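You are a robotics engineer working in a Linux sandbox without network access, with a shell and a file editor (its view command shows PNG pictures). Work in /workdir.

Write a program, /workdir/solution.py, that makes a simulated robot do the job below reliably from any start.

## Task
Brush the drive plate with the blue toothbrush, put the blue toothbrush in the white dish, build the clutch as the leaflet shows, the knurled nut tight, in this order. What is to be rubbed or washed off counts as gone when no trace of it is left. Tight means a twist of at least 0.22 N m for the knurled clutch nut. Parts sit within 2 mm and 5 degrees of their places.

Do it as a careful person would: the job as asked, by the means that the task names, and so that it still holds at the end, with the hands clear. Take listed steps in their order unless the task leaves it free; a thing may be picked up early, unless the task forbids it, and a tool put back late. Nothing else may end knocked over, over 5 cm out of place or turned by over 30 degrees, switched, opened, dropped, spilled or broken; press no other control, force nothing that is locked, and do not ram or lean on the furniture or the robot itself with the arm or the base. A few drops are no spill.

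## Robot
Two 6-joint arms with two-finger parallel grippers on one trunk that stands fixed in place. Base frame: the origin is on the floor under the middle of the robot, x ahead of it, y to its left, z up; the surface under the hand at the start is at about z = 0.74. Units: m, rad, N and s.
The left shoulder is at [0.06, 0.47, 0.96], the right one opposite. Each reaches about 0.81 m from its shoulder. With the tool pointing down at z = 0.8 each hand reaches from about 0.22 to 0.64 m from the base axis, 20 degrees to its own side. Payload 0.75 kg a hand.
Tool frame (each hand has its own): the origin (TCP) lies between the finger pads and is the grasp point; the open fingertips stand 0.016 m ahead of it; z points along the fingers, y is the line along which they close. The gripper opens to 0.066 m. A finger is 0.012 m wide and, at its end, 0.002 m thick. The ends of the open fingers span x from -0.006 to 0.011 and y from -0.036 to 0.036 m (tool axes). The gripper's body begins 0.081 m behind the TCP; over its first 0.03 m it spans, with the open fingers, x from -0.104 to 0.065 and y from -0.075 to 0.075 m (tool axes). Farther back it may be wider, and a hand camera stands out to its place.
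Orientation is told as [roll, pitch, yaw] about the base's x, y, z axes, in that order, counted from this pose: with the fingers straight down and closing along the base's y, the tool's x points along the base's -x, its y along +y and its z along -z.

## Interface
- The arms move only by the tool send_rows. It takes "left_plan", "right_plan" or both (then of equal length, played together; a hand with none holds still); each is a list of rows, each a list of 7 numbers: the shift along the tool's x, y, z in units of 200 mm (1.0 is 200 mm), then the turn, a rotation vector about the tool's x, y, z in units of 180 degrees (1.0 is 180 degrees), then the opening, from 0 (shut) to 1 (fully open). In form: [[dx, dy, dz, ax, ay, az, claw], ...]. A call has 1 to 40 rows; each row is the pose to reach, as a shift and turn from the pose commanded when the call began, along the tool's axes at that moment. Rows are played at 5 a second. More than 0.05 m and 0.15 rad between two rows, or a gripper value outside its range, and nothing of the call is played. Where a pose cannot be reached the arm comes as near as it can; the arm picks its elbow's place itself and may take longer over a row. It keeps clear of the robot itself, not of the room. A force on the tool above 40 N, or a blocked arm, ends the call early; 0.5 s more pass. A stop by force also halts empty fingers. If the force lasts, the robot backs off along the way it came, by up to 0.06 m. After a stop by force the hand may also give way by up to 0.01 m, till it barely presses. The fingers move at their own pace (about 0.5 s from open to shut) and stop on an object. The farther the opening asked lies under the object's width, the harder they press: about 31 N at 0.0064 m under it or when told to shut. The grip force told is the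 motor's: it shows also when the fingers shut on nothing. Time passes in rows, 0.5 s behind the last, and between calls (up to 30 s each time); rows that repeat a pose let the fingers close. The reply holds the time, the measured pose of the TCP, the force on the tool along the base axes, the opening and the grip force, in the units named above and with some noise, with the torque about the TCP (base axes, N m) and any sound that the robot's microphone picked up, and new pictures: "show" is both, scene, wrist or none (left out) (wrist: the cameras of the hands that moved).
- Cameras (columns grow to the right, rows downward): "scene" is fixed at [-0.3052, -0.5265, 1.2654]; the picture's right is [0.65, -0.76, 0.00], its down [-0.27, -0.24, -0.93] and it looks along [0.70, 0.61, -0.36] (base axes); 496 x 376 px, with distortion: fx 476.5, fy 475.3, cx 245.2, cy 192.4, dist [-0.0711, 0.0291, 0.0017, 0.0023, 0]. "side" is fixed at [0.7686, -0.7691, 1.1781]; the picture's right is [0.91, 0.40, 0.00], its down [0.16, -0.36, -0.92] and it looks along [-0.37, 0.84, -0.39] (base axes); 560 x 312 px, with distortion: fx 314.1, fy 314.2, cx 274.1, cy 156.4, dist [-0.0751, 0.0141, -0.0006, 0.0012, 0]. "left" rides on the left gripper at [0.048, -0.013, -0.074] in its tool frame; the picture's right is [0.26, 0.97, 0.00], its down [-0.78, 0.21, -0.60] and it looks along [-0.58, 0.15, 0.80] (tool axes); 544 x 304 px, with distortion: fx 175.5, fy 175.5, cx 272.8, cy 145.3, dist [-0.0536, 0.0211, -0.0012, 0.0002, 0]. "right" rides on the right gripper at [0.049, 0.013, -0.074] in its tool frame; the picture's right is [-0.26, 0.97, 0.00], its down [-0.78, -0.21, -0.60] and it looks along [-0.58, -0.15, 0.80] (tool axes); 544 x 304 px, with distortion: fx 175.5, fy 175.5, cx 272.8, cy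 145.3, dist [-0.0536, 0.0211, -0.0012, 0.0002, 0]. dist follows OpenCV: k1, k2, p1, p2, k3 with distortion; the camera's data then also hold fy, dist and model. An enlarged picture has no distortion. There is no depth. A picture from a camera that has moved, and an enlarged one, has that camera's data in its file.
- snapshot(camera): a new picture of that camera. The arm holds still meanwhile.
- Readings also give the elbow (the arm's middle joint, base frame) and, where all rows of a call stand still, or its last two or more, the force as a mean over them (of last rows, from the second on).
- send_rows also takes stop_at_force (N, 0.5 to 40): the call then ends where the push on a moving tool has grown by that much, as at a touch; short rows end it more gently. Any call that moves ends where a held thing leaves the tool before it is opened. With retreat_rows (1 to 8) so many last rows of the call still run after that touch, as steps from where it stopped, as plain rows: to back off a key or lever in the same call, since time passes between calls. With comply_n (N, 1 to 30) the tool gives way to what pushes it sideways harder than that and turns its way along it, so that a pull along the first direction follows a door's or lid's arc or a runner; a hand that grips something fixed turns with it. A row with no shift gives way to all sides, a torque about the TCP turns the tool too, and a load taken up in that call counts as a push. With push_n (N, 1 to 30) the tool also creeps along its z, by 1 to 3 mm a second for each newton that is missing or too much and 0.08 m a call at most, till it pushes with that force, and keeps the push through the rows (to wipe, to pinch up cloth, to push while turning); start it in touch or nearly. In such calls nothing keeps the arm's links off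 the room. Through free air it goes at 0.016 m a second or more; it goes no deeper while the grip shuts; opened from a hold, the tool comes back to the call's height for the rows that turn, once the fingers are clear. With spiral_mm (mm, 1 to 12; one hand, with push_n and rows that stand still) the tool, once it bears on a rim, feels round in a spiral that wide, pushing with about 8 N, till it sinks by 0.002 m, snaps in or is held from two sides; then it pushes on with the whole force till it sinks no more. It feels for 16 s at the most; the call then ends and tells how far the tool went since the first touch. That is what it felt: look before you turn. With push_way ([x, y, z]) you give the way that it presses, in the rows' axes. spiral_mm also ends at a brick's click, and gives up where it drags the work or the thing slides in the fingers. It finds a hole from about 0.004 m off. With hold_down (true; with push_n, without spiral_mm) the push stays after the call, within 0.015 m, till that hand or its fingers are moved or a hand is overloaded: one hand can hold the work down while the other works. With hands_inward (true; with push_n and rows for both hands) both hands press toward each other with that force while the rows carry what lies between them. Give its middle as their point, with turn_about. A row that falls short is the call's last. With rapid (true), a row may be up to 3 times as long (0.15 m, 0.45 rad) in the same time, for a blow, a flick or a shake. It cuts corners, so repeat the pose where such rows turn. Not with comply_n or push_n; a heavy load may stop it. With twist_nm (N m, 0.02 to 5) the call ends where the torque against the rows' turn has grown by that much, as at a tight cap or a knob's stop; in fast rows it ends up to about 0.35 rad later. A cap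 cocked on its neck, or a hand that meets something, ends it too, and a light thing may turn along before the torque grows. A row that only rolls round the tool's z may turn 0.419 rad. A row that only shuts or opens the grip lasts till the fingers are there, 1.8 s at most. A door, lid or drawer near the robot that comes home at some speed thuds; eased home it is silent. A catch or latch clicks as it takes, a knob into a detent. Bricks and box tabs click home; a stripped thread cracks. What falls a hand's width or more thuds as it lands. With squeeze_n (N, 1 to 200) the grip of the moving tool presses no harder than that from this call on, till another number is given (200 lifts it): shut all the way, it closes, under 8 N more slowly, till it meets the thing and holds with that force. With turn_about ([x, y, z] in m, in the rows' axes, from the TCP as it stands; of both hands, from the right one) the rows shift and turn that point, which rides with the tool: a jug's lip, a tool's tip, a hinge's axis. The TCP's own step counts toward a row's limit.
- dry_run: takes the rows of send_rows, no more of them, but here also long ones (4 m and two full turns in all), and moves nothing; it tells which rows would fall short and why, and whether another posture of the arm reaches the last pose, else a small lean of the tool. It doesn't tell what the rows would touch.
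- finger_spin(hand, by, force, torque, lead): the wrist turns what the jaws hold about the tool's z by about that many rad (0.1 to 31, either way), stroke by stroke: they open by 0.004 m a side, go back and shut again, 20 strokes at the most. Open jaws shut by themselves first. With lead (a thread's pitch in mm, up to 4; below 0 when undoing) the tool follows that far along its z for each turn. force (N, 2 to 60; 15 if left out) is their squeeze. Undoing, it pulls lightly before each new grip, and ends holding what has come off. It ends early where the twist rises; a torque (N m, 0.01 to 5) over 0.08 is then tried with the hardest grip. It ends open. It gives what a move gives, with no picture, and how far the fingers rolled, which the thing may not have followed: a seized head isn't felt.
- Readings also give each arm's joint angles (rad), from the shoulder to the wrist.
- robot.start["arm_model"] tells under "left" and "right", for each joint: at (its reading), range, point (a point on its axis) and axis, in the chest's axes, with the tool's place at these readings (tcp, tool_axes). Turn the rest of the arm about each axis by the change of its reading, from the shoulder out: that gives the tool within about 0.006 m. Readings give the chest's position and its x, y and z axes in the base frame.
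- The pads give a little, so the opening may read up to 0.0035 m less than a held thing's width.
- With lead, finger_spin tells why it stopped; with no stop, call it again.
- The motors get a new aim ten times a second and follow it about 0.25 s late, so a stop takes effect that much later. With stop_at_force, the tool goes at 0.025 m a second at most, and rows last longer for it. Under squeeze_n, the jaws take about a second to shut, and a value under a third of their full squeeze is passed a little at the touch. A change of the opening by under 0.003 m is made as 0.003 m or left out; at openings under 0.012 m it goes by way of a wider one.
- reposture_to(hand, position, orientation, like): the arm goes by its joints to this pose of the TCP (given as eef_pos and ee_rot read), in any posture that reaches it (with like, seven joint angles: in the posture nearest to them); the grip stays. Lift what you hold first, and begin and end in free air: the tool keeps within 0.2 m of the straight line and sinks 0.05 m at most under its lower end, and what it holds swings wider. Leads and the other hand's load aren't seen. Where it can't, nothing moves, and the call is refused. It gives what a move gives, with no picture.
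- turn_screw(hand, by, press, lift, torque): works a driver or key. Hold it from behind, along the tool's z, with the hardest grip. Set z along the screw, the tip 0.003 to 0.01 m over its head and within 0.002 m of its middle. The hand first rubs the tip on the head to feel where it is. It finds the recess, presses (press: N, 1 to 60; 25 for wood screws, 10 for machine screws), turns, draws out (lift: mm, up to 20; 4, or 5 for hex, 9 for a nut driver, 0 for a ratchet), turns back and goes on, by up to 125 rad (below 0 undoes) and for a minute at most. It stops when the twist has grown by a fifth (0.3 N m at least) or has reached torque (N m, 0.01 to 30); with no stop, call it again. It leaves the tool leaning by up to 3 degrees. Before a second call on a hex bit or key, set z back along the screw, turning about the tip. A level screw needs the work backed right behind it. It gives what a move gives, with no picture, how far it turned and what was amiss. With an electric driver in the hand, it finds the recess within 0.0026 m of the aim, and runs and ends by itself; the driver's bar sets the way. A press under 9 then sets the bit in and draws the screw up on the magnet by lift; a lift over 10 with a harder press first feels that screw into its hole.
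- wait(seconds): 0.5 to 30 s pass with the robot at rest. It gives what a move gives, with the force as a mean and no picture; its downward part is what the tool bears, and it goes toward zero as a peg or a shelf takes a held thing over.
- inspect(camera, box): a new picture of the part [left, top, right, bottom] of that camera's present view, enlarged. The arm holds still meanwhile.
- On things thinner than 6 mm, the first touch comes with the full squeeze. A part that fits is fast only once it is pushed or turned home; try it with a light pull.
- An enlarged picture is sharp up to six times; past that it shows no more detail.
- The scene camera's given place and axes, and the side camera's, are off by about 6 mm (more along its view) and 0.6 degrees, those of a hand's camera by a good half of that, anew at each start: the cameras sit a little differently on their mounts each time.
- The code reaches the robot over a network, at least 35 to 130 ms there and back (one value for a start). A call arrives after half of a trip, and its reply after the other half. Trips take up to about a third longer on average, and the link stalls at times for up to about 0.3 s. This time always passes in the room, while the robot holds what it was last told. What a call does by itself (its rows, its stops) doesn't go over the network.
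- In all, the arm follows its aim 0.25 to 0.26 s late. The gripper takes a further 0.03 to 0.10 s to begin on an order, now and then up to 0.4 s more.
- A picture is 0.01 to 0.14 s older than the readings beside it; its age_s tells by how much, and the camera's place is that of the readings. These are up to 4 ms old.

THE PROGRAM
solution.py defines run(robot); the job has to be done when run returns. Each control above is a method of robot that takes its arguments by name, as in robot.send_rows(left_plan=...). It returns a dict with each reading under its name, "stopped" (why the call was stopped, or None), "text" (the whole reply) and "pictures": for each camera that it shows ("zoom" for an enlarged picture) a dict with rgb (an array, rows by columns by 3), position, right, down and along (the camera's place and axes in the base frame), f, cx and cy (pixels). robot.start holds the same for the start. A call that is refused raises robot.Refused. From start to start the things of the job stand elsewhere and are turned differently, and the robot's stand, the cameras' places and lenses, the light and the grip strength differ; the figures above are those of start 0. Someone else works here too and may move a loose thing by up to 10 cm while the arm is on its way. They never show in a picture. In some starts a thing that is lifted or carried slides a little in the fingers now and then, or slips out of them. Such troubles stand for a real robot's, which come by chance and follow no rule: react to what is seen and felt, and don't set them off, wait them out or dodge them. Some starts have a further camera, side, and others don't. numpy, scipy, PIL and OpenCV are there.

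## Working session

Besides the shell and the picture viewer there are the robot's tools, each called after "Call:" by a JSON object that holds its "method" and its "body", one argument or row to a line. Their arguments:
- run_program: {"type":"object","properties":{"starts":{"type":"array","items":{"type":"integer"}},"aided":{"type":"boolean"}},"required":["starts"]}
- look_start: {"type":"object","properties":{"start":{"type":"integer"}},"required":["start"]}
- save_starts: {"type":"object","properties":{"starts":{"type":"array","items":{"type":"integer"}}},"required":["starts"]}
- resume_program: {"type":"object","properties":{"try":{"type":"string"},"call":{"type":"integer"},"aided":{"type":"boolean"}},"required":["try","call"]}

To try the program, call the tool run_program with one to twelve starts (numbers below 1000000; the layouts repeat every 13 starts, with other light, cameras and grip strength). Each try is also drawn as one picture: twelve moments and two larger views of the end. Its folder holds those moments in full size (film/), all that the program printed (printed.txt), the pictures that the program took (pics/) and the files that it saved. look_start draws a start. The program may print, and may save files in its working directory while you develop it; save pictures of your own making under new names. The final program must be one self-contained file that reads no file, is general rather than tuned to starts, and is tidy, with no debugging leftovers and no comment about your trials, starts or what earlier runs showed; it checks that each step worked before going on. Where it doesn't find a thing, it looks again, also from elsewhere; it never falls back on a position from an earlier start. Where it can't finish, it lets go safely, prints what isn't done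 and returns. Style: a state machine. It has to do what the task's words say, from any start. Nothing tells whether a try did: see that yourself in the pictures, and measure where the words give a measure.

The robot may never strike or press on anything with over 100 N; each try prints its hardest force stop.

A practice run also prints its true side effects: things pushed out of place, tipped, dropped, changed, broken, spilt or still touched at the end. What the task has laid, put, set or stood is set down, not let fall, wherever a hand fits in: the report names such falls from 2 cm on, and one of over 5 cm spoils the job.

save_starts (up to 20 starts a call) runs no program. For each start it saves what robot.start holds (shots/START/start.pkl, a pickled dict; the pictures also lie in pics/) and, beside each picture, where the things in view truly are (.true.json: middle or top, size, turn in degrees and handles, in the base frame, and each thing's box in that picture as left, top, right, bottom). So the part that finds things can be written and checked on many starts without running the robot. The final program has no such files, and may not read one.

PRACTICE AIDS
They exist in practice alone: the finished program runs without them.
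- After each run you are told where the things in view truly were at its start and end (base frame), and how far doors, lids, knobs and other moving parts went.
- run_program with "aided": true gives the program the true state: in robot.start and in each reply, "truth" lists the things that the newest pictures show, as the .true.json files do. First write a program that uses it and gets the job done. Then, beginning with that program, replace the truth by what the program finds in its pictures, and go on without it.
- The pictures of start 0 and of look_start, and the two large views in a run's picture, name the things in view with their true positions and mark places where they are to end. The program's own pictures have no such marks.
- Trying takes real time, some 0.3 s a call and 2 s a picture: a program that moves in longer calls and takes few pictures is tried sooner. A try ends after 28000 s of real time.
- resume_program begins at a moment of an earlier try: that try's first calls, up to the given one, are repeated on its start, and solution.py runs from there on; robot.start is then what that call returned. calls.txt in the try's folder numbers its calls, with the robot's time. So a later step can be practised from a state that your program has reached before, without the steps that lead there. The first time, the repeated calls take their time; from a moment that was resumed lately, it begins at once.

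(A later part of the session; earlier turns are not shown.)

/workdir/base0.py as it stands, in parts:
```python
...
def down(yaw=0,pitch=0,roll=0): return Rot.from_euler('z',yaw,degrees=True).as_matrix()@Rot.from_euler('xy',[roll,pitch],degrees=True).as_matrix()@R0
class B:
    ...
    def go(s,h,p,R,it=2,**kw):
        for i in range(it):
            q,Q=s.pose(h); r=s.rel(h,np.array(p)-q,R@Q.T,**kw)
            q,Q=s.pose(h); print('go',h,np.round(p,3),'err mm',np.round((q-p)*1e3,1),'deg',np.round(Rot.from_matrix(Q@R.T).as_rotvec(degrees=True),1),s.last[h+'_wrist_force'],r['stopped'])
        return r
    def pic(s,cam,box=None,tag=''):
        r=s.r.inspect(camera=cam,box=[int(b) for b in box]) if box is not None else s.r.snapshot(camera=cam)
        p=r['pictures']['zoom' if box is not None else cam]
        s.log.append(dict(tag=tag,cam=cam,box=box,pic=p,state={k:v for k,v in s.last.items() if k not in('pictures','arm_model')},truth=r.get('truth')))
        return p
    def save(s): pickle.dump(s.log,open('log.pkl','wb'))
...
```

Call:
{"method": "run_program", "body": {
  "starts": [0,1,2,3,4,5,6,7,8,9,11,12],
  "aided": true
}}

```text
start 0: the program ran to its end; ended at 10 s after 14 calls; force stops 0; side effects: none; picture: runs/004_start0/film.png
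truly, at the start (base frame, m): blue toothbrush middle [0.425, -0.091, 0.755], turned -1.0 degrees; drive plate middle [0.376, 0.01, 0.757], turned 92.0 degrees; brush dish top [0.516, -0.233, 0.744], turned -61.0 degrees; friction disc middle [0.624, 0.383, 0.756], turned -93.0 degrees; steel disc middle [0.602, 0.032, 0.755], turned -97.0 degrees; friction disc middle [0.5, 0.594, 0.756], turned -87.0 degrees; clutch spring middle [0.588, 0.644, 0.751], turned 51.0 degrees; clutch spring middle [0.304, 0.544, 0.751], turned 44.0 degrees; clutch spring middle [0.342, 0.492, 0.751], turned 169.0 degrees; clutch spring middle [0.517, 0.097, 0.751], turned 39.0 degrees; clutch spring middle [0.529, 0.368, 0.751], turned -132.0 degrees; clutch spring middle [0.641, 0.242, 0.751], turned 62.0 degrees; clutch spring middle [0.585, 0.112, 0.751], turned -40.0 degrees; spring cover middle [0.434, 0.395, 0.746], turned 138.0 degrees; knurled clutch nut middle [0.382, 0.213, 0.747], turned 6.0 degrees; brush rest middle [0.404, -0.091, 0.748], turned 0.0 degrees
truly, at the end (base frame, m): blue toothbrush middle [0.425, -0.091, 0.755], turned -1.0 degrees; drive plate middle [0.376, 0.01, 0.757], turned 92.0 degrees; brush dish top [0.516, -0.233, 0.744], turned -61.0 degrees; friction disc middle [0.624, 0.383, 0.756], turned -93.0 degrees; steel disc middle [0.602, 0.032, 0.755], turned -97.0 degrees; friction disc middle [0.5, 0.594, 0.756], turned -87.0 degrees; clutch spring middle [0.588, 0.644, 0.751], turned 51.0 degrees; clutch spring middle [0.304, 0.544, 0.751], turned 44.0 degrees; clutch spring middle [0.342, 0.492, 0.751], turned 169.0 degrees; clutch spring middle [0.517, 0.097, 0.751], turned 39.0 degrees; clutch spring middle [0.529, 0.368, 0.751], turned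 -132.0 degrees; clutch spring middle [0.641, 0.242, 0.751], turned 62.0 degrees; clutch spring middle [0.585, 0.112, 0.751], turned -40.0 degrees; spring cover middle [0.434, 0.395, 0.746], turned 138.0 degrees; knurled clutch nut middle [0.382, 0.213, 0.747], turned 6.0 degrees; wooden rest middle [0.5, 0.594, 0.747], turned -87.0 degrees
go left [0.25 0.65 1.1 ] err mm [-2.6 -5.4 -1.8] deg [-1.3  0.2 -0.1] [-2.2, -2.6, -2.0] None
go right [ 0.25 -0.65  1.1 ] err mm [-1.2 -0.4 -6.8] deg [1.7 0.1 0.1] [-1.8, 2.3, -3.0] None
scene (np.uint8(5), np.float64(0.5100000000000001), np.float64(-0.019999999999999997))
side (np.uint8(4), np.float64(0.43000000000000005), np.float64(-0.019999999999999997))

start 1: the program ran to its end; ended at 9 s after 14 calls; force stops 0; side effects: none; picture: runs/004_start1/film.png
truly, at the start (base frame, m): blue toothbrush middle [0.496, -0.244, 0.755], turned 8.0 degrees; drive plate middle [0.462, -0.095, 0.757], turned 88.0 degrees; brush dish top [0.587, -0.354, 0.744], turned -98.0 degrees; friction disc middle [0.712, 0.212, 0.756], turned -92.0 degrees; steel disc middle [0.697, -0.146, 0.755], turned -104.0 degrees; friction disc middle [0.658, 0.427, 0.756], turned -95.0 degrees; clutch spring middle [0.639, 0.319, 0.751], turned 85.0 degrees; clutch spring middle [0.52, 0.155, 0.751], turned 108.0 degrees; clutch spring middle [0.475, 0.053, 0.751], turned -147.0 degrees; clutch spring middle [0.593, -0.034, 0.751], turned -94.0 degrees; clutch spring middle [0.451, 0.093, 0.751], turned 21.0 degrees; clutch spring middle [0.409, 0.363, 0.751], turned -124.0 degrees; clutch spring middle [0.529, 0.0, 0.751], turned -37.0 degrees; spring cover middle [0.546, 0.243, 0.746], turned -2.0 degrees; knurled clutch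 nut middle [0.453, 0.307, 0.747], turned -17.0 degrees; brush rest middle [0.475, -0.247, 0.748], turned 8.0 degrees
truly, at the end (base frame, m): blue toothbrush middle [0.496, -0.244, 0.755], turned 8.0 degrees; drive plate middle [0.462, -0.095, 0.757], turned 88.0 degrees; brush dish top [0.587, -0.354, 0.744], turned -98.0 degrees; friction disc middle [0.712, 0.212, 0.756], turned -92.0 degrees; steel disc middle [0.697, -0.146, 0.755], turned -104.0 degrees; friction disc middle [0.658, 0.427, 0.756], turned -95.0 degrees; clutch spring middle [0.639, 0.319, 0.751], turned 85.0 degrees; clutch spring middle [0.52, 0.155, 0.751], turned 108.0 degrees; clutch spring middle [0.475, 0.053, 0.751], turned -147.0 degrees; clutch spring middle [0.593, -0.034, 0.751], turned -94.0 degrees; clutch spring middle [0.451, 0.093, 0.751], turned 21.0 degrees; clutch spring middle [0.409, 0.363, 0.751], turned -124.0 degrees; clutch spring middle [0.529, 0.0, 0.751], turned -37.0 degrees; spring cover middle [0.546, 0.243, 0.746], turned -2.0 degrees; knurled clutch nut middle [0.453, 0.307, 0.747], turned -17.0 degrees
go left [0.25 0.65 1.1 ] err mm [-2.8 -2.8 -5.5] deg [-1.2 -0.3 -0.1] [-1.6, -2.5, -2.8] None
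go right [ 0.25 -0.65  1.1 ] err mm [-3.   2.6 -6.4] deg [1.3 0.2 0.1] [-3.3, 3.0, -2.3] None
scene (np.uint8(0), np.float64(0.4), np.float64(-0.05))
side (np.uint8(3), np.float64(0.5300000000000001), np.float64(0.020000000000000004))

start 2: the program ran to its end; ended at 10 s after 14 calls; force stops 0; side effects: none; picture: runs/004_start2/film.png
truly, at the start (base frame, m): blue toothbrush middle [0.462, -0.114, 0.755], turned -8.0 degrees; drive plate middle [0.371, 0.003, 0.757], turned -89.0 degrees; brush dish top [0.495, -0.28, 0.744], turned -87.0 degrees; friction disc middle [0.539, 0.347, 0.756], turned -101.0 degrees; steel disc middle [0.545, -0.008, 0.755], turned -91.0 degrees; friction disc middle [0.556, 0.535, 0.756], turned -97.0 degrees; clutch spring middle [0.316, 0.533, 0.751], turned 36.0 degrees; clutch spring middle [0.382, 0.44, 0.751], turned 0.0 degrees; clutch spring middle [0.549, 0.113, 0.751], turned -105.0 degrees; clutch spring middle [0.286, 0.372, 0.751], turned -103.0 degrees; clutch spring middle [0.434, 0.36, 0.751], turned 1.0 degrees; clutch spring middle [0.38, 0.307, 0.751], turned -161.0 degrees; clutch spring middle [0.359, 0.647, 0.751], turned -68.0 degrees; spring cover middle [0.283, 0.278, 0.746], turned -120.0 degrees; knurled clutch nut middle [0.275, 0.129, 0.747], turned 34.0 degrees; brush rest middle [0.441, -0.111, 0.748], turned -8.0 degrees
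truly, at the end (base frame, m): blue toothbrush middle [0.462, -0.114, 0.755], turned -8.0 degrees; drive plate middle [0.371, 0.003, 0.757], turned -89.0 degrees; brush dish top [0.495, -0.28, 0.744], turned -87.0 degrees; friction disc middle [0.539, 0.347, 0.756], turned -101.0 degrees; steel disc middle [0.545, -0.008, 0.755], turned -91.0 degrees; friction disc middle [0.556, 0.535, 0.756], turned -97.0 degrees; clutch spring middle [0.316, 0.533, 0.751], turned 36.0 degrees; clutch spring middle [0.382, 0.44, 0.751], turned 0.0 degrees; clutch spring middle [0.549, 0.113, 0.751], turned -105.0 degrees; clutch spring middle [0.286, 0.372, 0.751], turned -103.0 degrees; clutch spring middle [0.434, 0.36, 0.751], turned 1.0 degrees; clutch spring middle [0.38, 0.307, 0.751], turned -161.0 degrees; clutch spring middle [0.359, 0.647, 0.751], turned -68.0 degrees; spring cover middle [0.283, 0.278, 0.746], turned -120.0 degrees; knurled clutch nut middle [0.275, 0.129, 0.747], turned 34.0 degrees
go left [0.25 0.65 1.1 ] err mm [-1.5 -1.  -5. ] deg [-1.4  0.2  0. ] [-1.7, -2.8, -3.6] None
go right [ 0.25 -0.65  1.1 ] err mm [-1.   2.7 -7.5] deg [ 1.5 -0.1 -0.1] [-1.8, 1.8, -2.8] None
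scene (np.uint8(18), np.float64(0.45000000000000007), np.float64(0.17000000000000004))
side (np.uint8(1), np.float64(0.5200000000000001), np.float64(-0.05))

start 3: the program ran to its end; ended at 8 s after 14 calls; force stops 0; side effects: none; picture: runs/004_start3/film.png
truly, at the start (base frame, m): blue toothbrush middle [0.435, -0.189, 0.755], turned -3.0 degrees; drive plate middle [0.454, -0.068, 0.757], turned 21.0 degrees; brush dish top [0.545, -0.323, 0.744], turned -106.0 degrees; friction disc middle [0.654, 0.312, 0.756], turned -79.0 degrees; steel disc middle [0.649, -0.062, 0.755], turned -66.0 degrees; friction disc middle [0.682, 0.483, 0.756], turned -88.0 degrees; clutch spring middle [0.546, 0.233, 0.751], turned -17.0 degrees; clutch spring middle [0.427, 0.371, 0.751], turned 124.0 degrees; clutch spring middle [0.546, 0.371, 0.751], turned 95.0 degrees; clutch spring middle [0.494, 0.241, 0.751], turned 51.0 degrees; spring cover middle [0.414, 0.114, 0.746], turned -153.0 degrees; knurled clutch nut middle [0.396, 0.325, 0.747], turned -102.0 degrees; brush rest middle [0.414, -0.188, 0.748], turned -3.0 degrees; white dish middle [0.545, -0.323, 0.75], turned -106.0 degrees; wooden rest middle [0.649, -0.062, 0.747], turned -66.0 degrees
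truly, at the end (base frame, m): blue toothbrush middle [0.435, -0.189, 0.755], turned -3.0 degrees; drive plate middle [0.454, -0.068, 0.757], turned 21.0 degrees; brush dish top [0.545, -0.323, 0.744], turned -106.0 degrees; friction disc middle [0.654, 0.312, 0.756], turned -79.0 degrees; steel disc middle [0.649, -0.062, 0.755], turned -66.0 degrees; friction disc middle [0.682, 0.483, 0.756], turned -88.0 degrees; clutch spring middle [0.546, 0.233, 0.751], turned -17.0 degrees; clutch spring middle [0.427, 0.371, 0.751], turned 124.0 degrees; clutch spring middle [0.494, 0.241, 0.751], turned 51.0 degrees; spring cover middle [0.414, 0.114, 0.746], turned -153.0 degrees; knurled clutch nut middle [0.396, 0.325, 0.747], turned -102.0 degrees
go left [0.25 0.65 1.1 ] err mm [1.  2.9 0.2] deg [ 0.1 -0.1 -0.2] [2.9, 3.0, 2.2] None
go right [ 0.25 -0.65  1.1 ] err mm [-2.4  0.7 -6.6] deg [ 1.4 -0.3  0.1] [-2.2, 2.4, -2.4] None
scene (np.uint8(0), np.float64(0.4), np.float64(-0.05))
side (np.uint8(0), np.float64(0.4), np.float64(-0.05))

start 4: the program ran to its end; ended at 10 s after 14 calls; force stops 0; side effects: none; picture: runs/004_start4/film.png
truly, at the start (base frame, m): blue toothbrush middle [0.382, -0.13, 0.755], turned 5.0 degrees; drive plate middle [0.346, 0.005, 0.757], turned 114.0 degrees; brush dish top [0.435, -0.24, 0.744], turned -85.0 degrees; friction disc middle [0.489, 0.343, 0.756], turned -109.0 degrees; steel disc middle [0.556, -0.021, 0.755], turned -92.0 degrees; friction disc middle [0.534, 0.527, 0.756], turned -98.0 degrees; clutch spring middle [0.331, 0.445, 0.751], turned 17.0 degrees; clutch spring middle [0.332, 0.385, 0.751], turned -80.0 degrees; clutch spring middle [0.613, 0.164, 0.751], turned -99.0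 degrees; clutch spring middle [0.54, 0.062, 0.751], turned -153.0 degrees; clutch spring middle [0.554, 0.442, 0.751], turned 57.0 degrees; clutch spring middle [0.593, 0.324, 0.751], turned -24.0 degrees; clutch spring middle [0.619, 0.099, 0.751], turned -145.0 degrees; spring cover middle [0.29, 0.178, 0.746], turned 156.0 degrees; knurled clutch nut middle [0.385, 0.309, 0.747], turned 5.0 degrees; brush rest middle [0.361, -0.131, 0.748], turned 5.0 degrees
truly, at the end (base frame, m): blue toothbrush middle [0.382, -0.13, 0.755], turned 5.0 degrees; drive plate middle [0.346, 0.005, 0.757], turned 114.0 degrees; brush dish top [0.435, -0.24, 0.744], turned -85.0 degrees; friction disc middle [0.489, 0.343, 0.756], turned -109.0 degrees; steel disc middle [0.556, -0.021, 0.755], turned -92.0 degrees; friction disc middle [0.534, 0.527, 0.756], turned -98.0 degrees; clutch spring middle [0.331, 0.445, 0.751], turned 17.0 degrees; clutch spring middle [0.332, 0.385, 0.751], turned -80.0 degrees; clutch spring middle [0.613, 0.164, 0.751], turned -99.0 degrees; clutch spring middle [0.54, 0.062, 0.751], turned -153.0 degrees; clutch spring middle [0.554, 0.442, 0.751], turned 57.0 degrees; clutch spring middle [0.593, 0.324, 0.751], turned -24.0 degrees; clutch spring middle [0.619, 0.099, 0.751], turned -145.0 degrees; spring cover middle [0.29, 0.178, 0.746], turned 156.0 degrees; knurled clutch nut middle [0.385, 0.309, 0.747], turned 5.0 degrees
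go left [0.25 0.65 1.1 ] err mm [-2.8 -0.6 -4.4] deg [-1.7  0.2 -0. ] [-1.5, -2.1, -0.9] None
go right [ 0.25 -0.65  1.1 ] err mm [-1.8  1.2 -7.3] deg [ 1.5 -0.1  0.1] [-2.2, 3.1, -3.0] None
scene (np.uint8(8), np.float64(0.4800000000000001), np.float64(0.18000000000000005))
side (np.uint8(5), np.float64(0.4800000000000001), np.float64(0.19000000000000006))

start 5: the program ran to its end; ended at 10 s after 14 calls; force stops 0; side effects: none; picture: runs/004_start5/film.png
truly, at the start (base frame, m): blue toothbrush middle [0.417, -0.087, 0.755], turned -8.0 degrees; drive plate middle [0.409, 0.053, 0.757], turned 54.0 degrees; brush dish top [0.537, -0.224, 0.744], turned -115.0 degrees; friction disc middle [0.576, 0.418, 0.756], turned -83.0 degrees; steel disc middle [0.601, 0.053, 0.755], turned -61.0 degrees; friction disc middle [0.565, 0.552, 0.756], turned -89.0 degrees; clutch spring middle [0.381, 0.57, 0.751], turned 36.0 degrees; clutch spring middle [0.6, 0.334, 0.751], turned -110.0 degrees; clutch spring middle [0.372, 0.252, 0.751], turned -171.0 degrees; clutch spring middle [0.411, 0.519, 0.751], turned -166.0 degrees; clutch spring middle [0.504, 0.331, 0.751], turned -172.0 degrees; clutch spring middle [0.29, 0.295, 0.751], turned 82.0 degrees; spring cover middle [0.433, 0.418, 0.746], turned 174.0 degrees; knurled clutch nut middle [0.648, 0.228, 0.747], turned 174.0 degrees; brush rest middle [0.396, -0.084, 0.748], turned -7.0 degrees; wooden rest middle [0.576, 0.418, 0.747], turned -83.0 degrees
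truly, at the end (base frame, m): blue toothbrush middle [0.417, -0.087, 0.755], turned -8.0 degrees; drive plate middle [0.409, 0.053, 0.757], turned 54.0 degrees; brush dish top [0.537, -0.224, 0.744], turned -115.0 degrees; friction disc middle [0.576, 0.418, 0.756], turned -83.0 degrees; steel disc middle [0.601, 0.053, 0.755], turned -61.0 degrees; friction disc middle [0.565, 0.552, 0.756], turned -89.0 degrees; clutch spring middle [0.381, 0.57, 0.751], turned 36.0 degrees; clutch spring middle [0.6, 0.334, 0.751], turned -110.0 degrees; clutch spring middle [0.372, 0.252, 0.751], turned -171.0 degrees; clutch spring middle [0.411, 0.519, 0.751], turned -166.0 degrees; clutch spring middle [0.699, 0.623, 0.751], turned -159.0 degrees; clutch spring middle [0.504, 0.331, 0.751], turned -172.0 degrees; clutch spring middle [0.29, 0.295, 0.751], turned 82.0 degrees; spring cover middle [0.433, 0.418, 0.746], turned 174.0 degrees; knurled clutch nut middle [0.648, 0.228, 0.747], turned 174.0 degrees; base gasket middle [0.42, -0.88, 0.755], turned -90.0 degrees
go left [0.25 0.65 1.1 ] err mm [-0.4 -2.  -3.5] deg [-1.  -0.3  0. ] [-1.6, -2.1, -2.8] None
go right [ 0.25 -0.65  1.1 ] err mm [-1.3 -0.4 -7.6] deg [ 1.4 -0.2  0.1] [-2.5, 1.6, -1.9] None
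scene (np.uint8(4), np.float64(0.4600000000000001), np.float64(-0.03))
side (np.uint8(5), np.float64(0.4), np.float64(-0.019999999999999997))

start 6: the program ran to its end; ended at 10 s after 14 calls; force stops 0; side effects: none; picture: runs/004_start6/film.png
truly, at the start (base frame, m): blue toothbrush middle [0.465, -0.189, 0.755], turned 17.0 degrees; drive plate middle [0.339, -0.005, 0.757], turned -13.0 degrees; brush dish top [0.481, -0.346, 0.744], turned -78.0 degrees; friction disc middle [0.508, 0.296, 0.756], turned -107.0 degrees; steel disc middle [0.525, -0.071, 0.755], turned -101.0 degrees; friction disc middle [0.528, 0.487, 0.756], turned -106.0 degrees; clutch spring middle [0.355, 0.419, 0.751], turned -110.0 degrees; clutch spring middle [0.571, 0.395, 0.751], turned 54.0 degrees; clutch spring middle [0.367, 0.595, 0.751], turned 98.0 degrees; clutch spring middle [0.607, 0.345, 0.751], turned 94.0 degrees; clutch spring middle [0.401, 0.343, 0.751], turned 13.0 degrees; clutch spring middle [0.361, 0.107, 0.751], turned -177.0 degrees; clutch spring middle [0.604, 0.126, 0.751], turned -35.0 degrees; spring cover middle [0.333, 0.221, 0.746], turned -107.0 degrees; knurled clutch nut middle [0.323, 0.326, 0.747], turned -62.0 degrees; brush rest middle [0.445, -0.195, 0.748], turned 17.0 degrees
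truly, at the end (base frame, m): blue toothbrush middle [0.465, -0.189, 0.755], turned 17.0 degrees; drive plate middle [0.339, -0.005, 0.757], turned -13.0 degrees; brush dish top [0.481, -0.346, 0.744], turned -78.0 degrees; friction disc middle [0.508, 0.296, 0.756], turned -107.0 degrees; steel disc middle [0.525, -0.071, 0.755], turned -101.0 degrees; friction disc middle [0.528, 0.487, 0.756], turned -106.0 degrees; clutch spring middle [0.355, 0.419, 0.751], turned -110.0 degrees; clutch spring middle [0.571, 0.395, 0.751], turned 54.0 degrees; clutch spring middle [0.367, 0.595, 0.751], turned 98.0 degrees; clutch spring middle [0.607, 0.345, 0.751], turned 94.0 degrees; clutch spring middle [0.401, 0.343, 0.751], turned 13.0 degrees; clutch spring middle [0.361, 0.107, 0.751], turned -177.0 degrees; clutch spring middle [0.604, 0.126, 0.751], turned -35.0 degrees; spring cover middle [0.333, 0.221, 0.746], turned -107.0 degrees; knurled clutch nut middle [0.323, 0.326, 0.747], turned -62.0 degrees
go left [0.25 0.65 1.1 ] err mm [-0.7 -0.1 -3.7] deg [-1.2 -0.1 -0.1] [-3.0, -2.8, -1.6] None
go right [ 0.25 -0.65  1.1 ] err mm [-3.9  1.  -2.7] deg [ 1.3 -0.2  0. ] [-2.3, 2.9, -3.2] None
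scene (np.uint8(16), np.float64(0.4800000000000001), np.float64(0.11000000000000003))
side (np.uint8(2), np.float64(0.4600000000000001), np.float64(0.11000000000000003))

start 7: the program ran to its end; ended at 10 s after 14 calls; force stops 0; side effects: none; picture: runs/004_start7/film.png
truly, at the start (base frame, m): blue toothbrush middle [0.438, -0.199, 0.755], turned -2.0 degrees; drive plate middle [0.358, -0.05, 0.757], turned 122.0 degrees; brush dish top [0.439, -0.312, 0.744], turned -78.0 degrees; friction disc middle [0.583, 0.262, 0.756], turned -92.0 degrees; steel disc middle [0.556, -0.103, 0.755], turned -84.0 degrees; friction disc middle [0.551, 0.5, 0.756], turned -71.0 degrees; clutch spring middle [0.662, 0.23, 0.751], turned -114.0 degrees; clutch spring middle [0.533, 0.373, 0.751], turned 74.0 degrees; clutch spring middle [0.373, 0.439, 0.751], turned -143.0 degrees; clutch spring middle [0.435, 0.417, 0.751], turned 108.0 degrees; clutch spring middle [0.684, 0.355, 0.751], turned -84.0 degrees; clutch spring middle [0.352, 0.5, 0.751], turned 101.0 degrees; clutch spring middle [0.403, 0.455, 0.751], turned 3.0 degrees; spring cover middle [0.432, 0.319, 0.746], turned -56.0 degrees; knurled clutch nut middle [0.636, 0.151, 0.747], turned -5.0 degrees; brush rest middle [0.416, -0.198, 0.748], turned -2.0 degrees
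truly, at the end (base frame, m): blue toothbrush middle [0.438, -0.199, 0.755], turned -2.0 degrees; drive plate middle [0.358, -0.05, 0.757], turned 122.0 degrees; brush dish top [0.439, -0.312, 0.744], turned -78.0 degrees; friction disc middle [0.583, 0.262, 0.756], turned -92.0 degrees; steel disc middle [0.556, -0.103, 0.755], turned -84.0 degrees; friction disc middle [0.551, 0.5, 0.756], turned -71.0 degrees; clutch spring middle [0.662, 0.23, 0.751], turned -114.0 degrees; clutch spring middle [0.533, 0.373, 0.751], turned 74.0 degrees; clutch spring middle [0.373, 0.439, 0.751], turned -143.0 degrees; clutch spring middle [0.435, 0.417, 0.751], turned 108.0 degrees; clutch spring middle [0.684, 0.355, 0.751], turned -84.0 degrees; clutch spring middle [0.352, 0.5, 0.751], turned 101.0 degrees; clutch spring middle [0.403, 0.455, 0.751], turned 3.0 degrees; spring cover middle [0.432, 0.319, 0.746], turned -56.0 degrees; knurled clutch nut middle [0.636, 0.151, 0.747], turned -5.0 degrees
go left [0.25 0.65 1.1 ] err mm [-1.2 -1.8 -5.9] deg [-1.4 -0.1  0. ] [-2.0, -1.6, -1.8] None
go right [ 0.25 -0.65  1.1 ] err mm [ -3.5   1.8 -10.4] deg [2.  0.1 0.1] [-1.5, 1.8, -2.6] None
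scene (np.uint8(7), np.float64(0.5300000000000001), np.float64(0.13000000000000006))
side (np.uint8(1), np.float64(0.4700000000000001), np.float64(0.09000000000000001))

start 8: the program ran to its end; ended at 10 s after 14 calls; force stops 0; side effects: none; picture: runs/004_start8/film.png
truly, at the start (base frame, m): blue toothbrush middle [0.433, -0.212, 0.755], turned 7.0 degrees; drive plate middle [0.406, -0.075, 0.757], turned 175.0 degrees; brush dish top [0.492, -0.329, 0.744], turned -84.0 degrees; friction disc middle [0.62, 0.299, 0.756], turned -79.0 degrees; steel disc middle [0.608, -0.097, 0.755], turned -103.0 degrees; friction disc middle [0.537, 0.466, 0.756], turned -94.0 degrees; clutch spring middle [0.279, 0.095, 0.751], turned -82.0 degrees; clutch spring middle [0.321, 0.332, 0.751], turned 2.0 degrees; clutch spring middle [0.327, 0.399, 0.751], turned 73.0 degrees; clutch spring middle [0.653, 0.209, 0.751], turned 132.0 degrees; clutch spring middle [0.318, 0.135, 0.751], turned 18.0 degrees; clutch spring middle [0.419, 0.44, 0.751], turned 6.0 degrees; clutch spring middle [0.409, 0.356, 0.751], turned 123.0 degrees; spring cover middle [0.389, 0.225, 0.746], turned -163.0 degrees; knurled clutch nut middle [0.365, 0.055, 0.747], turned -152.0 degrees; brush rest middle [0.412, -0.215, 0.748], turned 8.0 degrees
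truly, at the end (base frame, m): blue toothbrush middle [0.433, -0.212, 0.755], turned 7.0 degrees; drive plate middle [0.406, -0.075, 0.757], turned 175.0 degrees; brush dish top [0.492, -0.329, 0.744], turned -84.0 degrees; friction disc middle [0.62, 0.299, 0.756], turned -79.0 degrees; steel disc middle [0.608, -0.097, 0.755], turned -103.0 degrees; friction disc middle [0.537, 0.466, 0.756], turned -94.0 degrees; clutch spring middle [0.279, 0.095, 0.751], turned -82.0 degrees; clutch spring middle [0.321, 0.332, 0.751], turned 2.0 degrees; clutch spring middle [0.327, 0.399, 0.751], turned 73.0 degrees; clutch spring middle [0.653, 0.209, 0.751], turned 132.0 degrees; clutch spring middle [0.318, 0.135, 0.751], turned 18.0 degrees; clutch spring middle [0.419, 0.44, 0.751], turned 6.0 degrees; clutch spring middle [0.409, 0.356, 0.751], turned 123.0 degrees; spring cover middle [0.389, 0.225, 0.746], turned -163.0 degrees; knurled clutch nut middle [0.365, 0.055, 0.747], turned -152.0 degrees
go left [0.25 0.65 1.1 ] err mm [-2.1 -0.8 -5.3] deg [-1.1 -0.2  0.1] [-2.8, -1.6, -2.4] None
go right [ 0.25 -0.65  1.1 ] err mm [-0.6  1.7 -5.1] deg [ 1.4 -0.2  0.3] [-1.8, 2.2, -3.8] None
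scene (np.uint8(5), np.float64(0.4600000000000001), np.float64(0.09000000000000001))
side (np.uint8(4), np.float64(0.45000000000000007), np.float64(0.14))

start 9: the program ran to its end; ended at 10 s after 14 calls; force stops 0; side effects: none; picture: runs/004_start9/film.png
truly, at the start (base frame, m): blue toothbrush middle [0.438, -0.185, 0.755], turned 0.0 degrees; drive plate middle [0.402, -0.064, 0.757], turned 71.0 degrees; brush dish top [0.441, -0.329, 0.744], turned -64.0 degrees; friction disc middle [0.579, 0.283, 0.756], turned -90.0 degrees; steel disc middle [0.587, -0.1, 0.755], turned -97.0 degrees; friction disc middle [0.637, 0.43, 0.756], turned -89.0 degrees; clutch spring middle [0.287, 0.149, 0.751], turned 93.0 degrees; clutch spring middle [0.437, 0.302, 0.751], turned 143.0 degrees; clutch spring middle [0.502, 0.306, 0.751], turned 5.0 degrees; clutch spring middle [0.446, 0.219, 0.751], turned 46.0 degrees; clutch spring middle [0.286, 0.216, 0.751], turned -39.0 degrees; clutch spring middle [0.441, 0.344, 0.751], turned -72.0 degrees; clutch spring middle [0.639, 0.152, 0.751], turned -34.0 degrees; spring cover middle [0.369, 0.177, 0.746], turned 82.0 degrees; knurled clutch nut middle [0.366, 0.304, 0.747], turned -157.0 degrees; brush rest middle [0.416, -0.185, 0.748], turned 0.0 degrees
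truly, at the end (base frame, m): blue toothbrush middle [0.438, -0.185, 0.755], turned 0.0 degrees; drive plate middle [0.402, -0.064, 0.757], turned 71.0 degrees; brush dish top [0.441, -0.329, 0.744], turned -64.0 degrees; friction disc middle [0.579, 0.283, 0.756], turned -90.0 degrees; steel disc middle [0.587, -0.1, 0.755], turned -97.0 degrees; friction disc middle [0.637, 0.43, 0.756], turned -89.0 degrees; clutch spring middle [0.287, 0.149, 0.751], turned 93.0 degrees; clutch spring middle [0.437, 0.302, 0.751], turned 143.0 degrees; clutch spring middle [0.502, 0.306, 0.751], turned 5.0 degrees; clutch spring middle [0.446, 0.219, 0.751], turned 46.0 degrees; clutch spring middle [0.286, 0.216, 0.751], turned -39.0 degrees; clutch spring middle [0.441, 0.344, 0.751], turned -72.0 degrees; clutch spring middle [0.639, 0.152, 0.751], turned -34.0 degrees; spring cover middle [0.369, 0.177, 0.746], turned 82.0 degrees; knurled clutch nut middle [0.366, 0.304, 0.747], turned -157.0 degrees
go left [0.25 0.65 1.1 ] err mm [-2.1 -2.8 -5.7] deg [-1.5  0.5 -0.2] [-3.3, -3.9, -3.0] None
go right [ 0.25 -0.65  1.1 ] err mm [-2.9  0.9 -7.2] deg [ 1.3 -0.1  0.1] [-1.8, 2.1, -3.2] None
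scene (np.uint8(0), np.float64(0.4), np.float64(-0.05))
side (np.uint8(0), np.float64(0.4), np.float64(-0.05))

start 11: the program ran to its end; ended at 10 s after 14 calls; force stops 0; side effects: none; picture: runs/004_start11/film.png
truly, at the start (base frame, m): blue toothbrush middle [0.413, -0.114, 0.755], turned -2.0 degrees; drive plate middle [0.414, 0.016, 0.757], turned -103.0 degrees; brush dish top [0.495, -0.284, 0.744], turned -112.0 degrees; friction disc middle [0.584, 0.332, 0.756], turned -92.0 degrees; steel disc middle [0.579, -0.046, 0.755], turned -88.0 degrees; friction disc middle [0.594, 0.521, 0.756], turned -115.0 degrees; clutch spring middle [0.463, 0.261, 0.751], turned -78.0 degrees; clutch spring middle [0.323, 0.357, 0.751], turned -104.0 degrees; clutch spring middle [0.484, 0.411, 0.751], turned 77.0 degrees; clutch spring middle [0.564, 0.42, 0.751], turned 68.0 degrees; clutch spring middle [0.492, 0.331, 0.751], turned 48.0 degrees; clutch spring middle [0.487, 0.53, 0.751], turned -61.0 degrees; clutch spring middle [0.475, 0.295, 0.751], turned -77.0 degrees; spring cover middle [0.36, 0.245, 0.746], turned 77.0 degrees; knurled clutch nut middle [0.396, 0.134, 0.747], turned 154.0 degrees; brush rest middle [0.391, -0.113, 0.748], turned -1.0 degrees
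truly, at the end (base frame, m): blue toothbrush middle [0.413, -0.114, 0.755], turned -2.0 degrees; drive plate middle [0.414, 0.016, 0.757], turned -103.0 degrees; brush dish top [0.495, -0.284, 0.744], turned -112.0 degrees; friction disc middle [0.584, 0.332, 0.756], turned -92.0 degrees; steel disc middle [0.579, -0.046, 0.755], turned -88.0 degrees; friction disc middle [0.594, 0.521, 0.756], turned -115.0 degrees; clutch spring middle [0.463, 0.261, 0.751], turned -78.0 degrees; clutch spring middle [0.323, 0.357, 0.751], turned -104.0 degrees; clutch spring middle [0.484, 0.411, 0.751], turned 77.0 degrees; clutch spring middle [0.564, 0.42, 0.751], turned 68.0 degrees; clutch spring middle [0.492, 0.331, 0.751], turned 48.0 degrees; clutch spring middle [0.487, 0.53, 0.751], turned -61.0 degrees; clutch spring middle [0.475, 0.295, 0.751], turned -77.0 degrees; spring cover middle [0.36, 0.245, 0.746], turned 77.0 degrees; knurled clutch nut middle [0.396, 0.134, 0.747], turned 154.0 degrees
go left [0.25 0.65 1.1 ] err mm [-1.8 -1.2 -3.7] deg [-0.9 -0.2  0. ] [-2.8, -1.6, -2.4] None
go right [ 0.25 -0.65  1.1 ] err mm [-0.6 -0.9 -5.9] deg [ 1.7  0.1 -0.2] [-1.9, 2.4, -3.3] None
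scene (np.uint8(2), np.float64(0.4700000000000001), np.float64(-0.05))
side (np.uint8(10), np.float64(0.5100000000000001), np.float64(0.14))

start 12: the program ran to its end; ended at 11 s after 14 calls; force stops 0; side effects: none; picture: runs/004_start12/film.png
truly, at the start (base frame, m): blue toothbrush middle [0.398, -0.086, 0.755], turned -1.0 degrees; drive plate middle [0.358, 0.019, 0.757], turned 87.0 degrees; brush dish top [0.539, -0.235, 0.744], turned -116.0 degrees; friction disc middle [0.573, 0.418, 0.756], turned -86.0 degrees; steel disc middle [0.546, 0.02, 0.755], turned -73.0 degrees; friction disc middle [0.579, 0.571, 0.756], turned -80.0 degrees; clutch spring middle [0.396, 0.456, 0.751], turned 17.0 degrees; clutch spring middle [0.376, 0.626, 0.751], turned 45.0 degrees; clutch spring middle [0.422, 0.535, 0.751], turned -115.0 degrees; clutch spring middle [0.375, 0.559, 0.751], turned -99.0 degrees; clutch spring middle [0.355, 0.503, 0.751], turned 43.0 degrees; clutch spring middle [0.485, 0.507, 0.751], turned -163.0 degrees; clutch spring middle [0.489, 0.346, 0.751], turned 77.0 degrees; spring cover middle [0.368, 0.292, 0.746], turned -146.0 degrees; knurled clutch nut middle [0.622, 0.22, 0.747], turned 140.0 degrees; brush rest middle [0.376, -0.086, 0.748], turned 0.0 degrees
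truly, at the end (base frame, m): blue toothbrush middle [0.398, -0.086, 0.755], turned -1.0 degrees; drive plate middle [0.358, 0.019, 0.757], turned 87.0 degrees; brush dish top [0.539, -0.235, 0.744], turned -116.0 degrees; friction disc middle [0.573, 0.418, 0.756], turned -86.0 degrees; steel disc middle [0.546, 0.02, 0.755], turned -73.0 degrees; friction disc middle [0.579, 0.571, 0.756], turned -80.0 degrees; clutch spring middle [0.396, 0.456, 0.751], turned 17.0 degrees; clutch spring middle [0.376, 0.626, 0.751], turned 45.0 degrees; clutch spring middle [0.422, 0.535, 0.751], turned -115.0 degrees; clutch spring middle [0.375, 0.559, 0.751], turned -99.0 degrees; clutch spring middle [0.355, 0.503, 0.751], turned 43.0 degrees; clutch spring middle [0.485, 0.507, 0.751], turned -163.0 degrees; clutch spring middle [0.489, 0.346, 0.751], turned 77.0 degrees; spring cover middle [0.368, 0.292, 0.746], turned -146.0 degrees; knurled clutch nut middle [0.622, 0.22, 0.747], turned 140.0 degrees; base gasket middle [0.42, -0.88, 0.755], turned -90.0 degrees
go left [0.25 0.65 1.1 ] err mm [-3.1 -1.3 -5.4] deg [-0.9 -0.4 -0.1] [-2.5, -2.7, -3.1] None
go right [ 0.25 -0.65  1.1 ] err mm [-2.5  0.9 -9. ] deg [ 1.6  0.  -0. ] [-2.2, 2.1, -3.6] None
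scene (np.uint8(3), np.float64(0.42000000000000004), np.float64(-0.05))
side (np.uint8(14), np.float64(0.4900000000000001), np.float64(0.21000000000000008))
```

```bash
cd /workdir; ls runs; grep -h -E "scene|side" runs/*/printed.txt | cut -c1-100
```

```text
002_start10
003_start10
004_start0
004_start1
004_start11
004_start12
004_start2
004_start3
004_start4
004_start5
004_start6
004_start7
004_start8
004_start9
scene (np.uint8(5), np.float64(0.5100000000000001), np.float64(-0.019999999999999997))
side (np.uint8(4), np.float64(0.43000000000000005), np.float64(-0.019999999999999997))
scene (np.uint8(0), np.float64(0.4), np.float64(-0.05))
side (np.uint8(3), np.float64(0.5300000000000001), np.float64(0.020000000000000004))
scene (np.uint8(2), np.float64(0.4700000000000001), np.float64(-0.05))
side (np.uint8(10), np.float64(0.5100000000000001), np.float64(0.14))
scene (np.uint8(3), np.float64(0.42000000000000004), np.float64(-0.05))
side (np.uint8(14), np.float64(0.4900000000000001), np.float64(0.21000000000000008))
scene (np.uint8(18), np.float64(0.45000000000000007), np.float64(0.17000000000000004))
side (np.uint8(1), np.float64(0.5200000000000001), np.float64(-0.05))
scene (np.uint8(0), np.float64(0.4), np.float64(-0.05))
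side (np.uint8(0), np.float64(0.4), np.float64(-0.05))
scene (np.uint8(8), np.float64(0.4800000000000001), np.float64(0.18000000000000005))
side (np.uint8(5), np.float64(0.4800000000000001), np.float64(0.19000000000000006))
scene (np.uint8(4), np.float64(0.4600000000000001), np.float64(-0.03))
side (np.uint8(5), np.float64(0.4), np.float64(-0.019999999999999997))
scene (np.uint8(16), np.float64(0.4800000000000001), np.float64(0.11000000000000003))
side (np.uint8(2), np.float64(0.4600000000000001), np.float64(0.11000000000000003))
scene (np.uint8(7), np.float64(0.5300000000000001), np.float64(0.13000000000000006))
side (np.uint8(1), np.float64(0.4700000000000001), np.float64(0.09000000000000001))
scene (np.uint8(5), np.float64(0.4600000000000001), np.float64(0.09000000000000001))
side (np.uint8(4), np.float64(0.45000000000000007), np.float64(0.14))
scene (np.uint8(0), np.float64(0.4), np.float64(-0.05))
side (np.uint8(0), np.float64(0.4), np.float64(-0.05))
```

```bash
cd /workdir; python3 -c "
import pickle,cv2,numpy as np
ims=[]
for s in [0,1,2,4,5,7,8,9,11,12]:
    L=pickle.load(open(f'runs/004_start{s}/log.pkl','rb'))
    for e in L:
        if e['tag']=='drive plate' and e['cam']=='scene':
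            im=e['pic']['rgb'][:,:,::-1].copy(); im=cv2.resize(im,(496,376))[30:346,70:426].copy(); cv2.putText(im,str(s),(5,20),0,0.7,(0,255,255),2); ims.append(im)
cv2.imwrite('v/a.png',np.vstack([np.hstack(ims[i*5:i*5+5]) for i in range(2)]))
"
```

```text
(no output)
```

View /workdir/v/a.png

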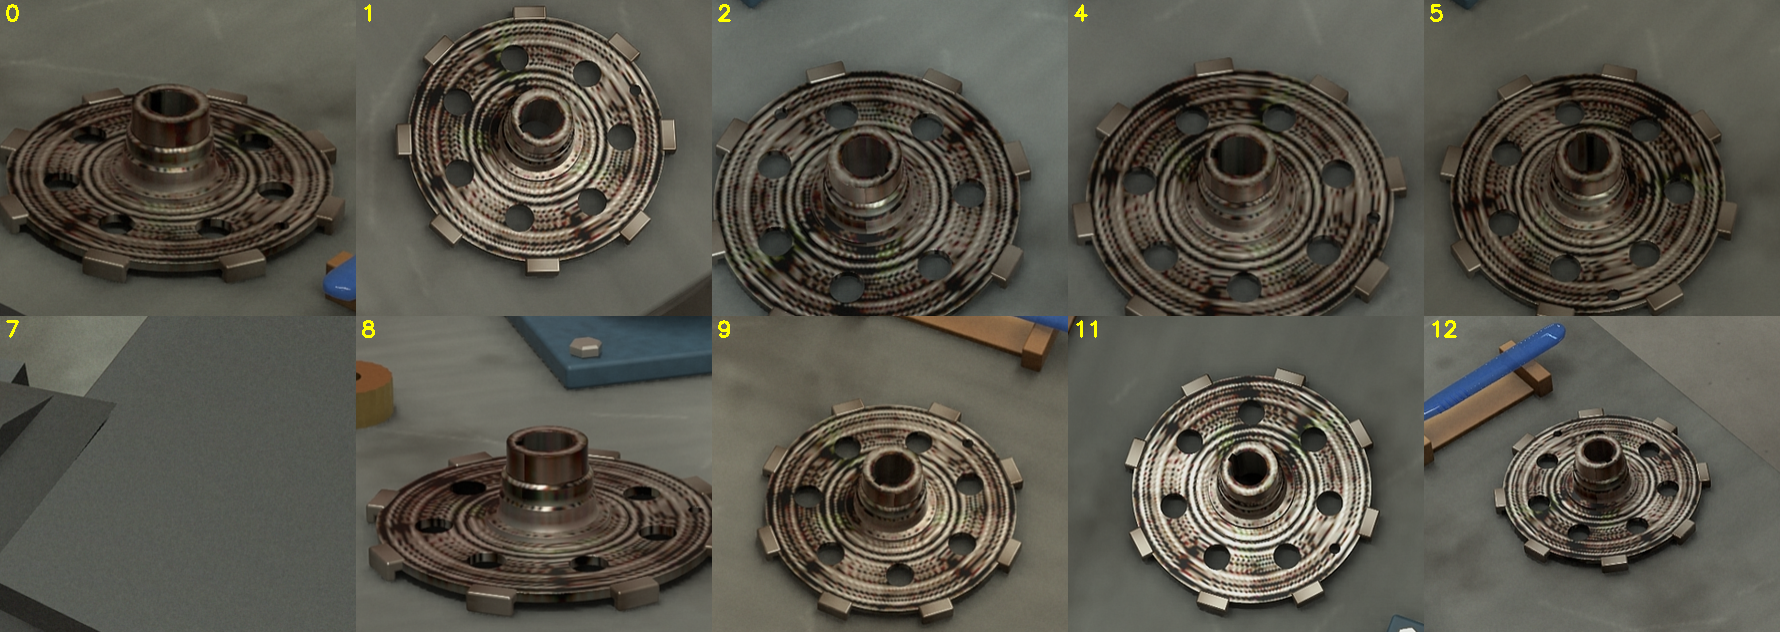

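```bash
cd /workdir; cat > ortho.py <<'EOF'
import numpy as np,cv2
def projd(p,X):
    d=np.asarray(X)-p['position']; x=d@p['right']; y=d@p['down']; z=d@p['along']
    x=x/z;y=y/z
    if 'dist' in p:
        k1,k2,p1,p2,k3=p['dist']; r2=x*x+y*y; s=1+k1*r2+k2*r2*r2
        x,y=x*s+2*p1*x*y+p2*(r2+2*x*x), y*s+p1*(r2+2*y*y)+2*p2*x*y
    return np.stack([p['cx']+p['f']*x,p['cy']+p.get('fy',p['f'])*y],-1)
def ortho(p,z,xr=(0.2,0.85),yr=(-0.5,0.75),res=0.002):
    xs=np.arange(xr[1],xr[0],-res); ys=np.arange(yr[1],yr[0],-res)
    X,Y=np.meshgrid(xs,ys,indexing='ij')
    uv=projd(p,np.stack([X,Y,X*0+z],-1)).astype(np.float32)
    return cv2.remap(p['rgb'],uv[...,0],uv[...,1],cv2.INTER_CUBIC)
def back(p,uv,z):
    d=p['right']*(uv[0]-p['cx'])/p['f']+p['down']*(uv[1]-p['cy'])/p['f']+p['along']
    return p['position']+d*(z-p['position'][2])/d[2]
EOF
python3 -c "
import pickle,cv2,numpy as np
from ortho import *
ims=[]
for s in [0,1,2,3,4,5,6,7,8,9,11,12]:
    L=pickle.load(open(f'runs/004_start{s}/log.pkl','rb'))
    p=L[0]['pic'] if s!=7 else pickle.load(open('shots/7/start.pkl','rb'))['pictures']['scene']
    im=ortho(p,0.748)[:,:,::-1].copy()
    for x in np.arange(0.3,0.81,0.1): cv2.line(im,(0,int((0.85-x)/0.002)),(6,int((0.85-x)/0.002)),(0,255,255))
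    cv2.putText(im,str(s),(5,20),0,0.7,(0,255,255),2); ims.append(im)
cv2.imwrite('v/a.png',np.vstack([np.hstack(ims[i*3:i*3+3]) for i in range(4)]))
"
```

```text
(no output)
```

View /workdir/v/a.png

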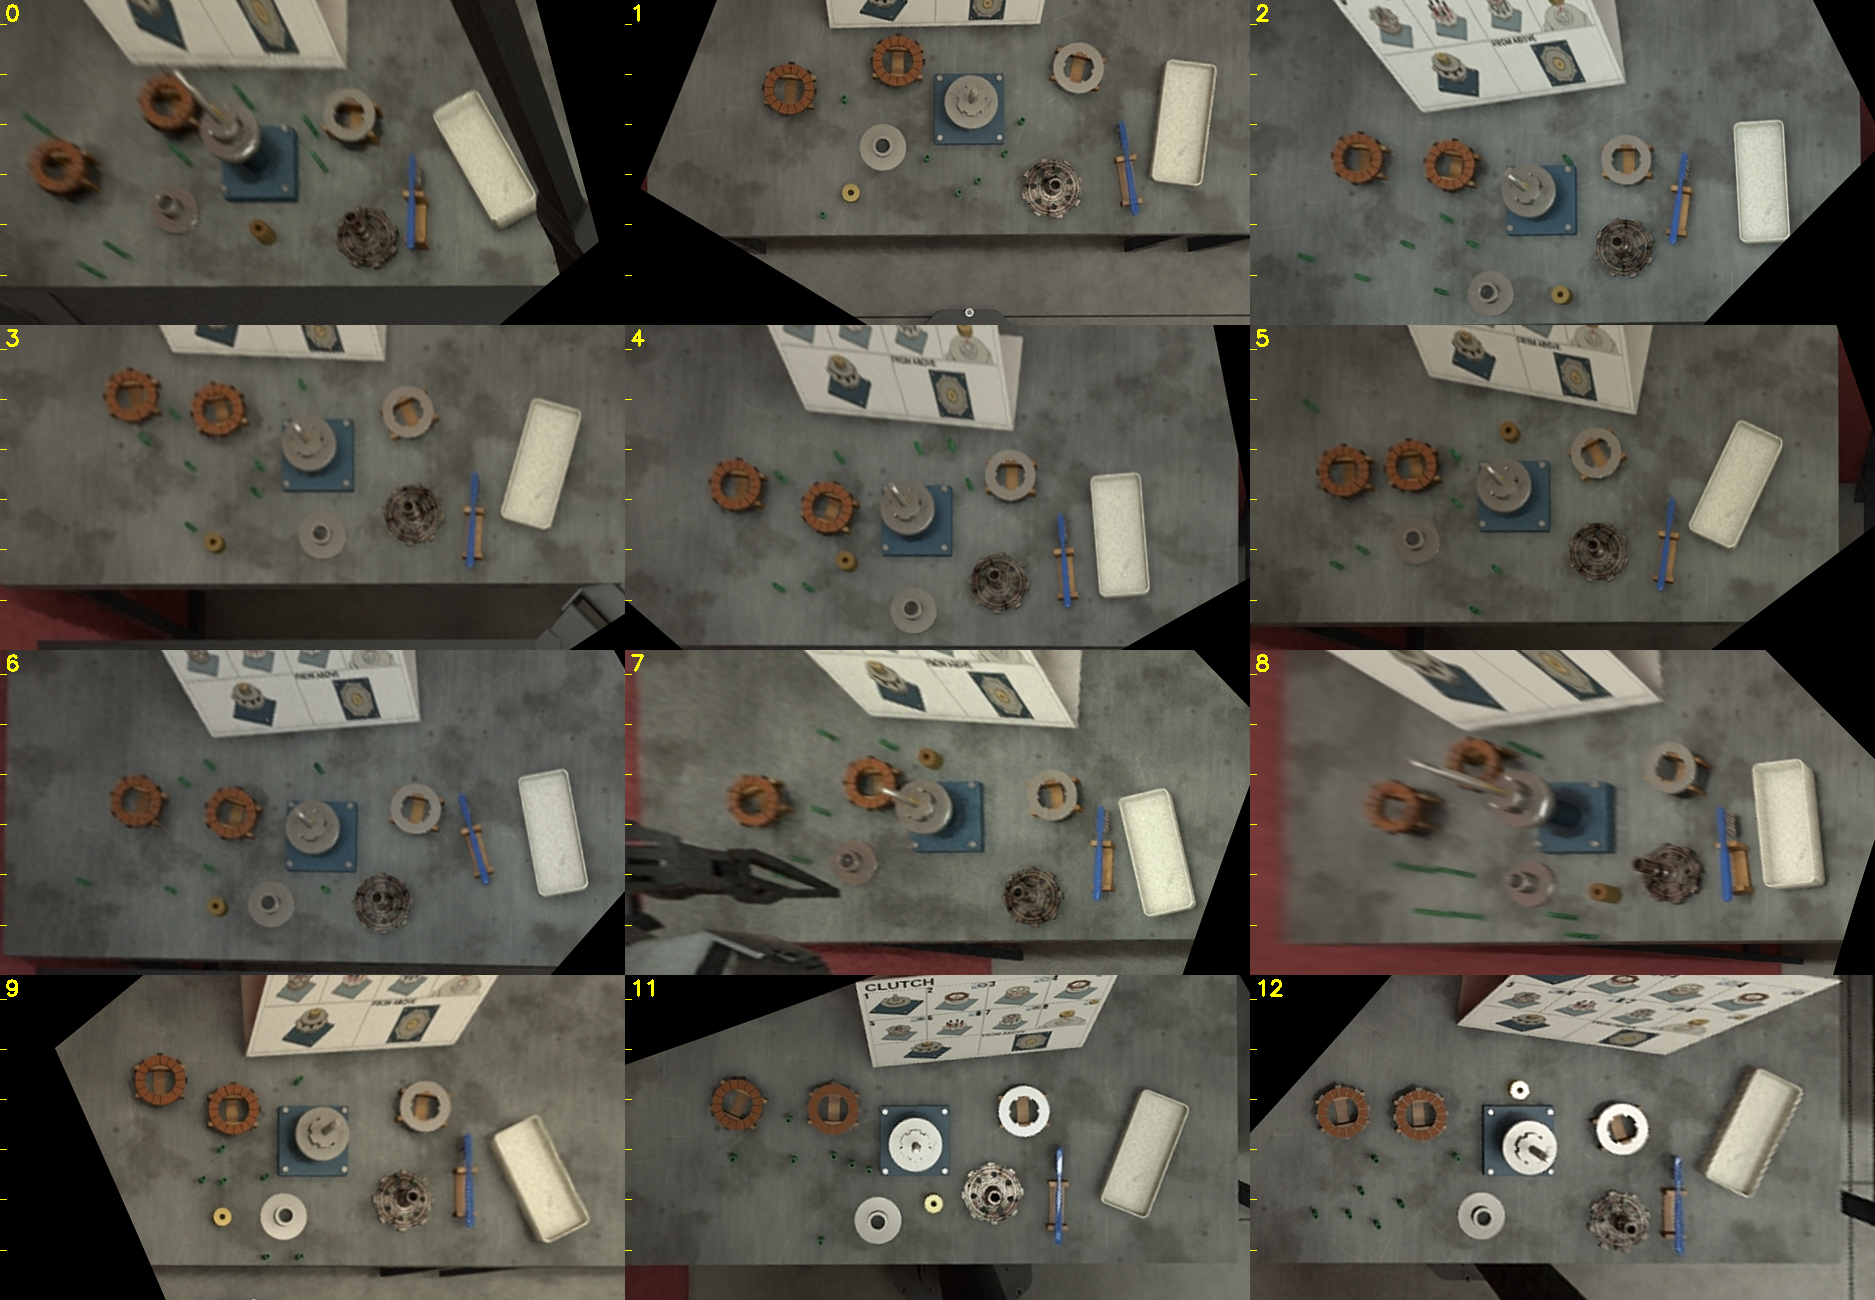

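```bash
cd /workdir; cat base0.py > solution.py; cat >> solution.py <<'EOF'
def proj(p,X):
    d=np.array(X)-p['position']; v=np.array([d@p['right'],d@p['down'],d@p['along']])
    return np.array([p['cx']+p['f']*v[0]/v[2],p['cy']+p['f']*v[1]/v[2]])
def zoomat(b,cam,c,size,tag):
    p=b.r.start['pictures'][cam]; H,W=p['rgb'].shape[:2]
    u=proj(p,c); d=np.linalg.norm(np.array(c)-p['position']); hw=max(W/12,p['f']*size/d); hh=hw*H/W
    return b.pic(cam,[max(0,u[0]-hw),max(0,u[1]-hh),min(W,u[0]+hw),min(H,u[1]+hh)],tag)
def run(robot):
    b=B(robot)
    b.go('left',[0.25,0.65,1.1],down(30),it=1); b.go('right',[0.33,-0.45,1.05],down(0),it=2)
    zoomat(b,'scene',[0.514,0.09,0.8],0.08,'jig')
    zoomat(b,'scene',[0.389,0.225,0.75],0.08,'cover')
    zoomat(b,'scene',[0.608,-0.097,0.75],0.08,'steel')
    zoomat(b,'scene',[0.39,-0.212,0.75],0.06,'brush')
    zoomat(b,'scene',[0.48,-0.212,0.75],0.06,'brush')
    zoomat(b,'scene',[0.365,0.055,0.75],0.06,'nut')
    # gripper before the scene camera
    p=robot.start['pictures']['scene']; print(p['position'],p['along'])
    c=np.array([0.36,-0.33,0.93]); az=np.degrees(np.arctan2(*(c-p['position'])[1::-1]))
    for yaw in (az-90,az-180,az):
        b.go('right',c,down(yaw),it=2)
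        zoomat(b,'scene',c+[0,0,0.03],0.07,'finger'); zoomat(b,'scene',c+[0,0,0.07],0.14,'hand')
        b.go('right',c,down(az-90),it=1)
    b.save()
EOF
```

```text
(no output)
```

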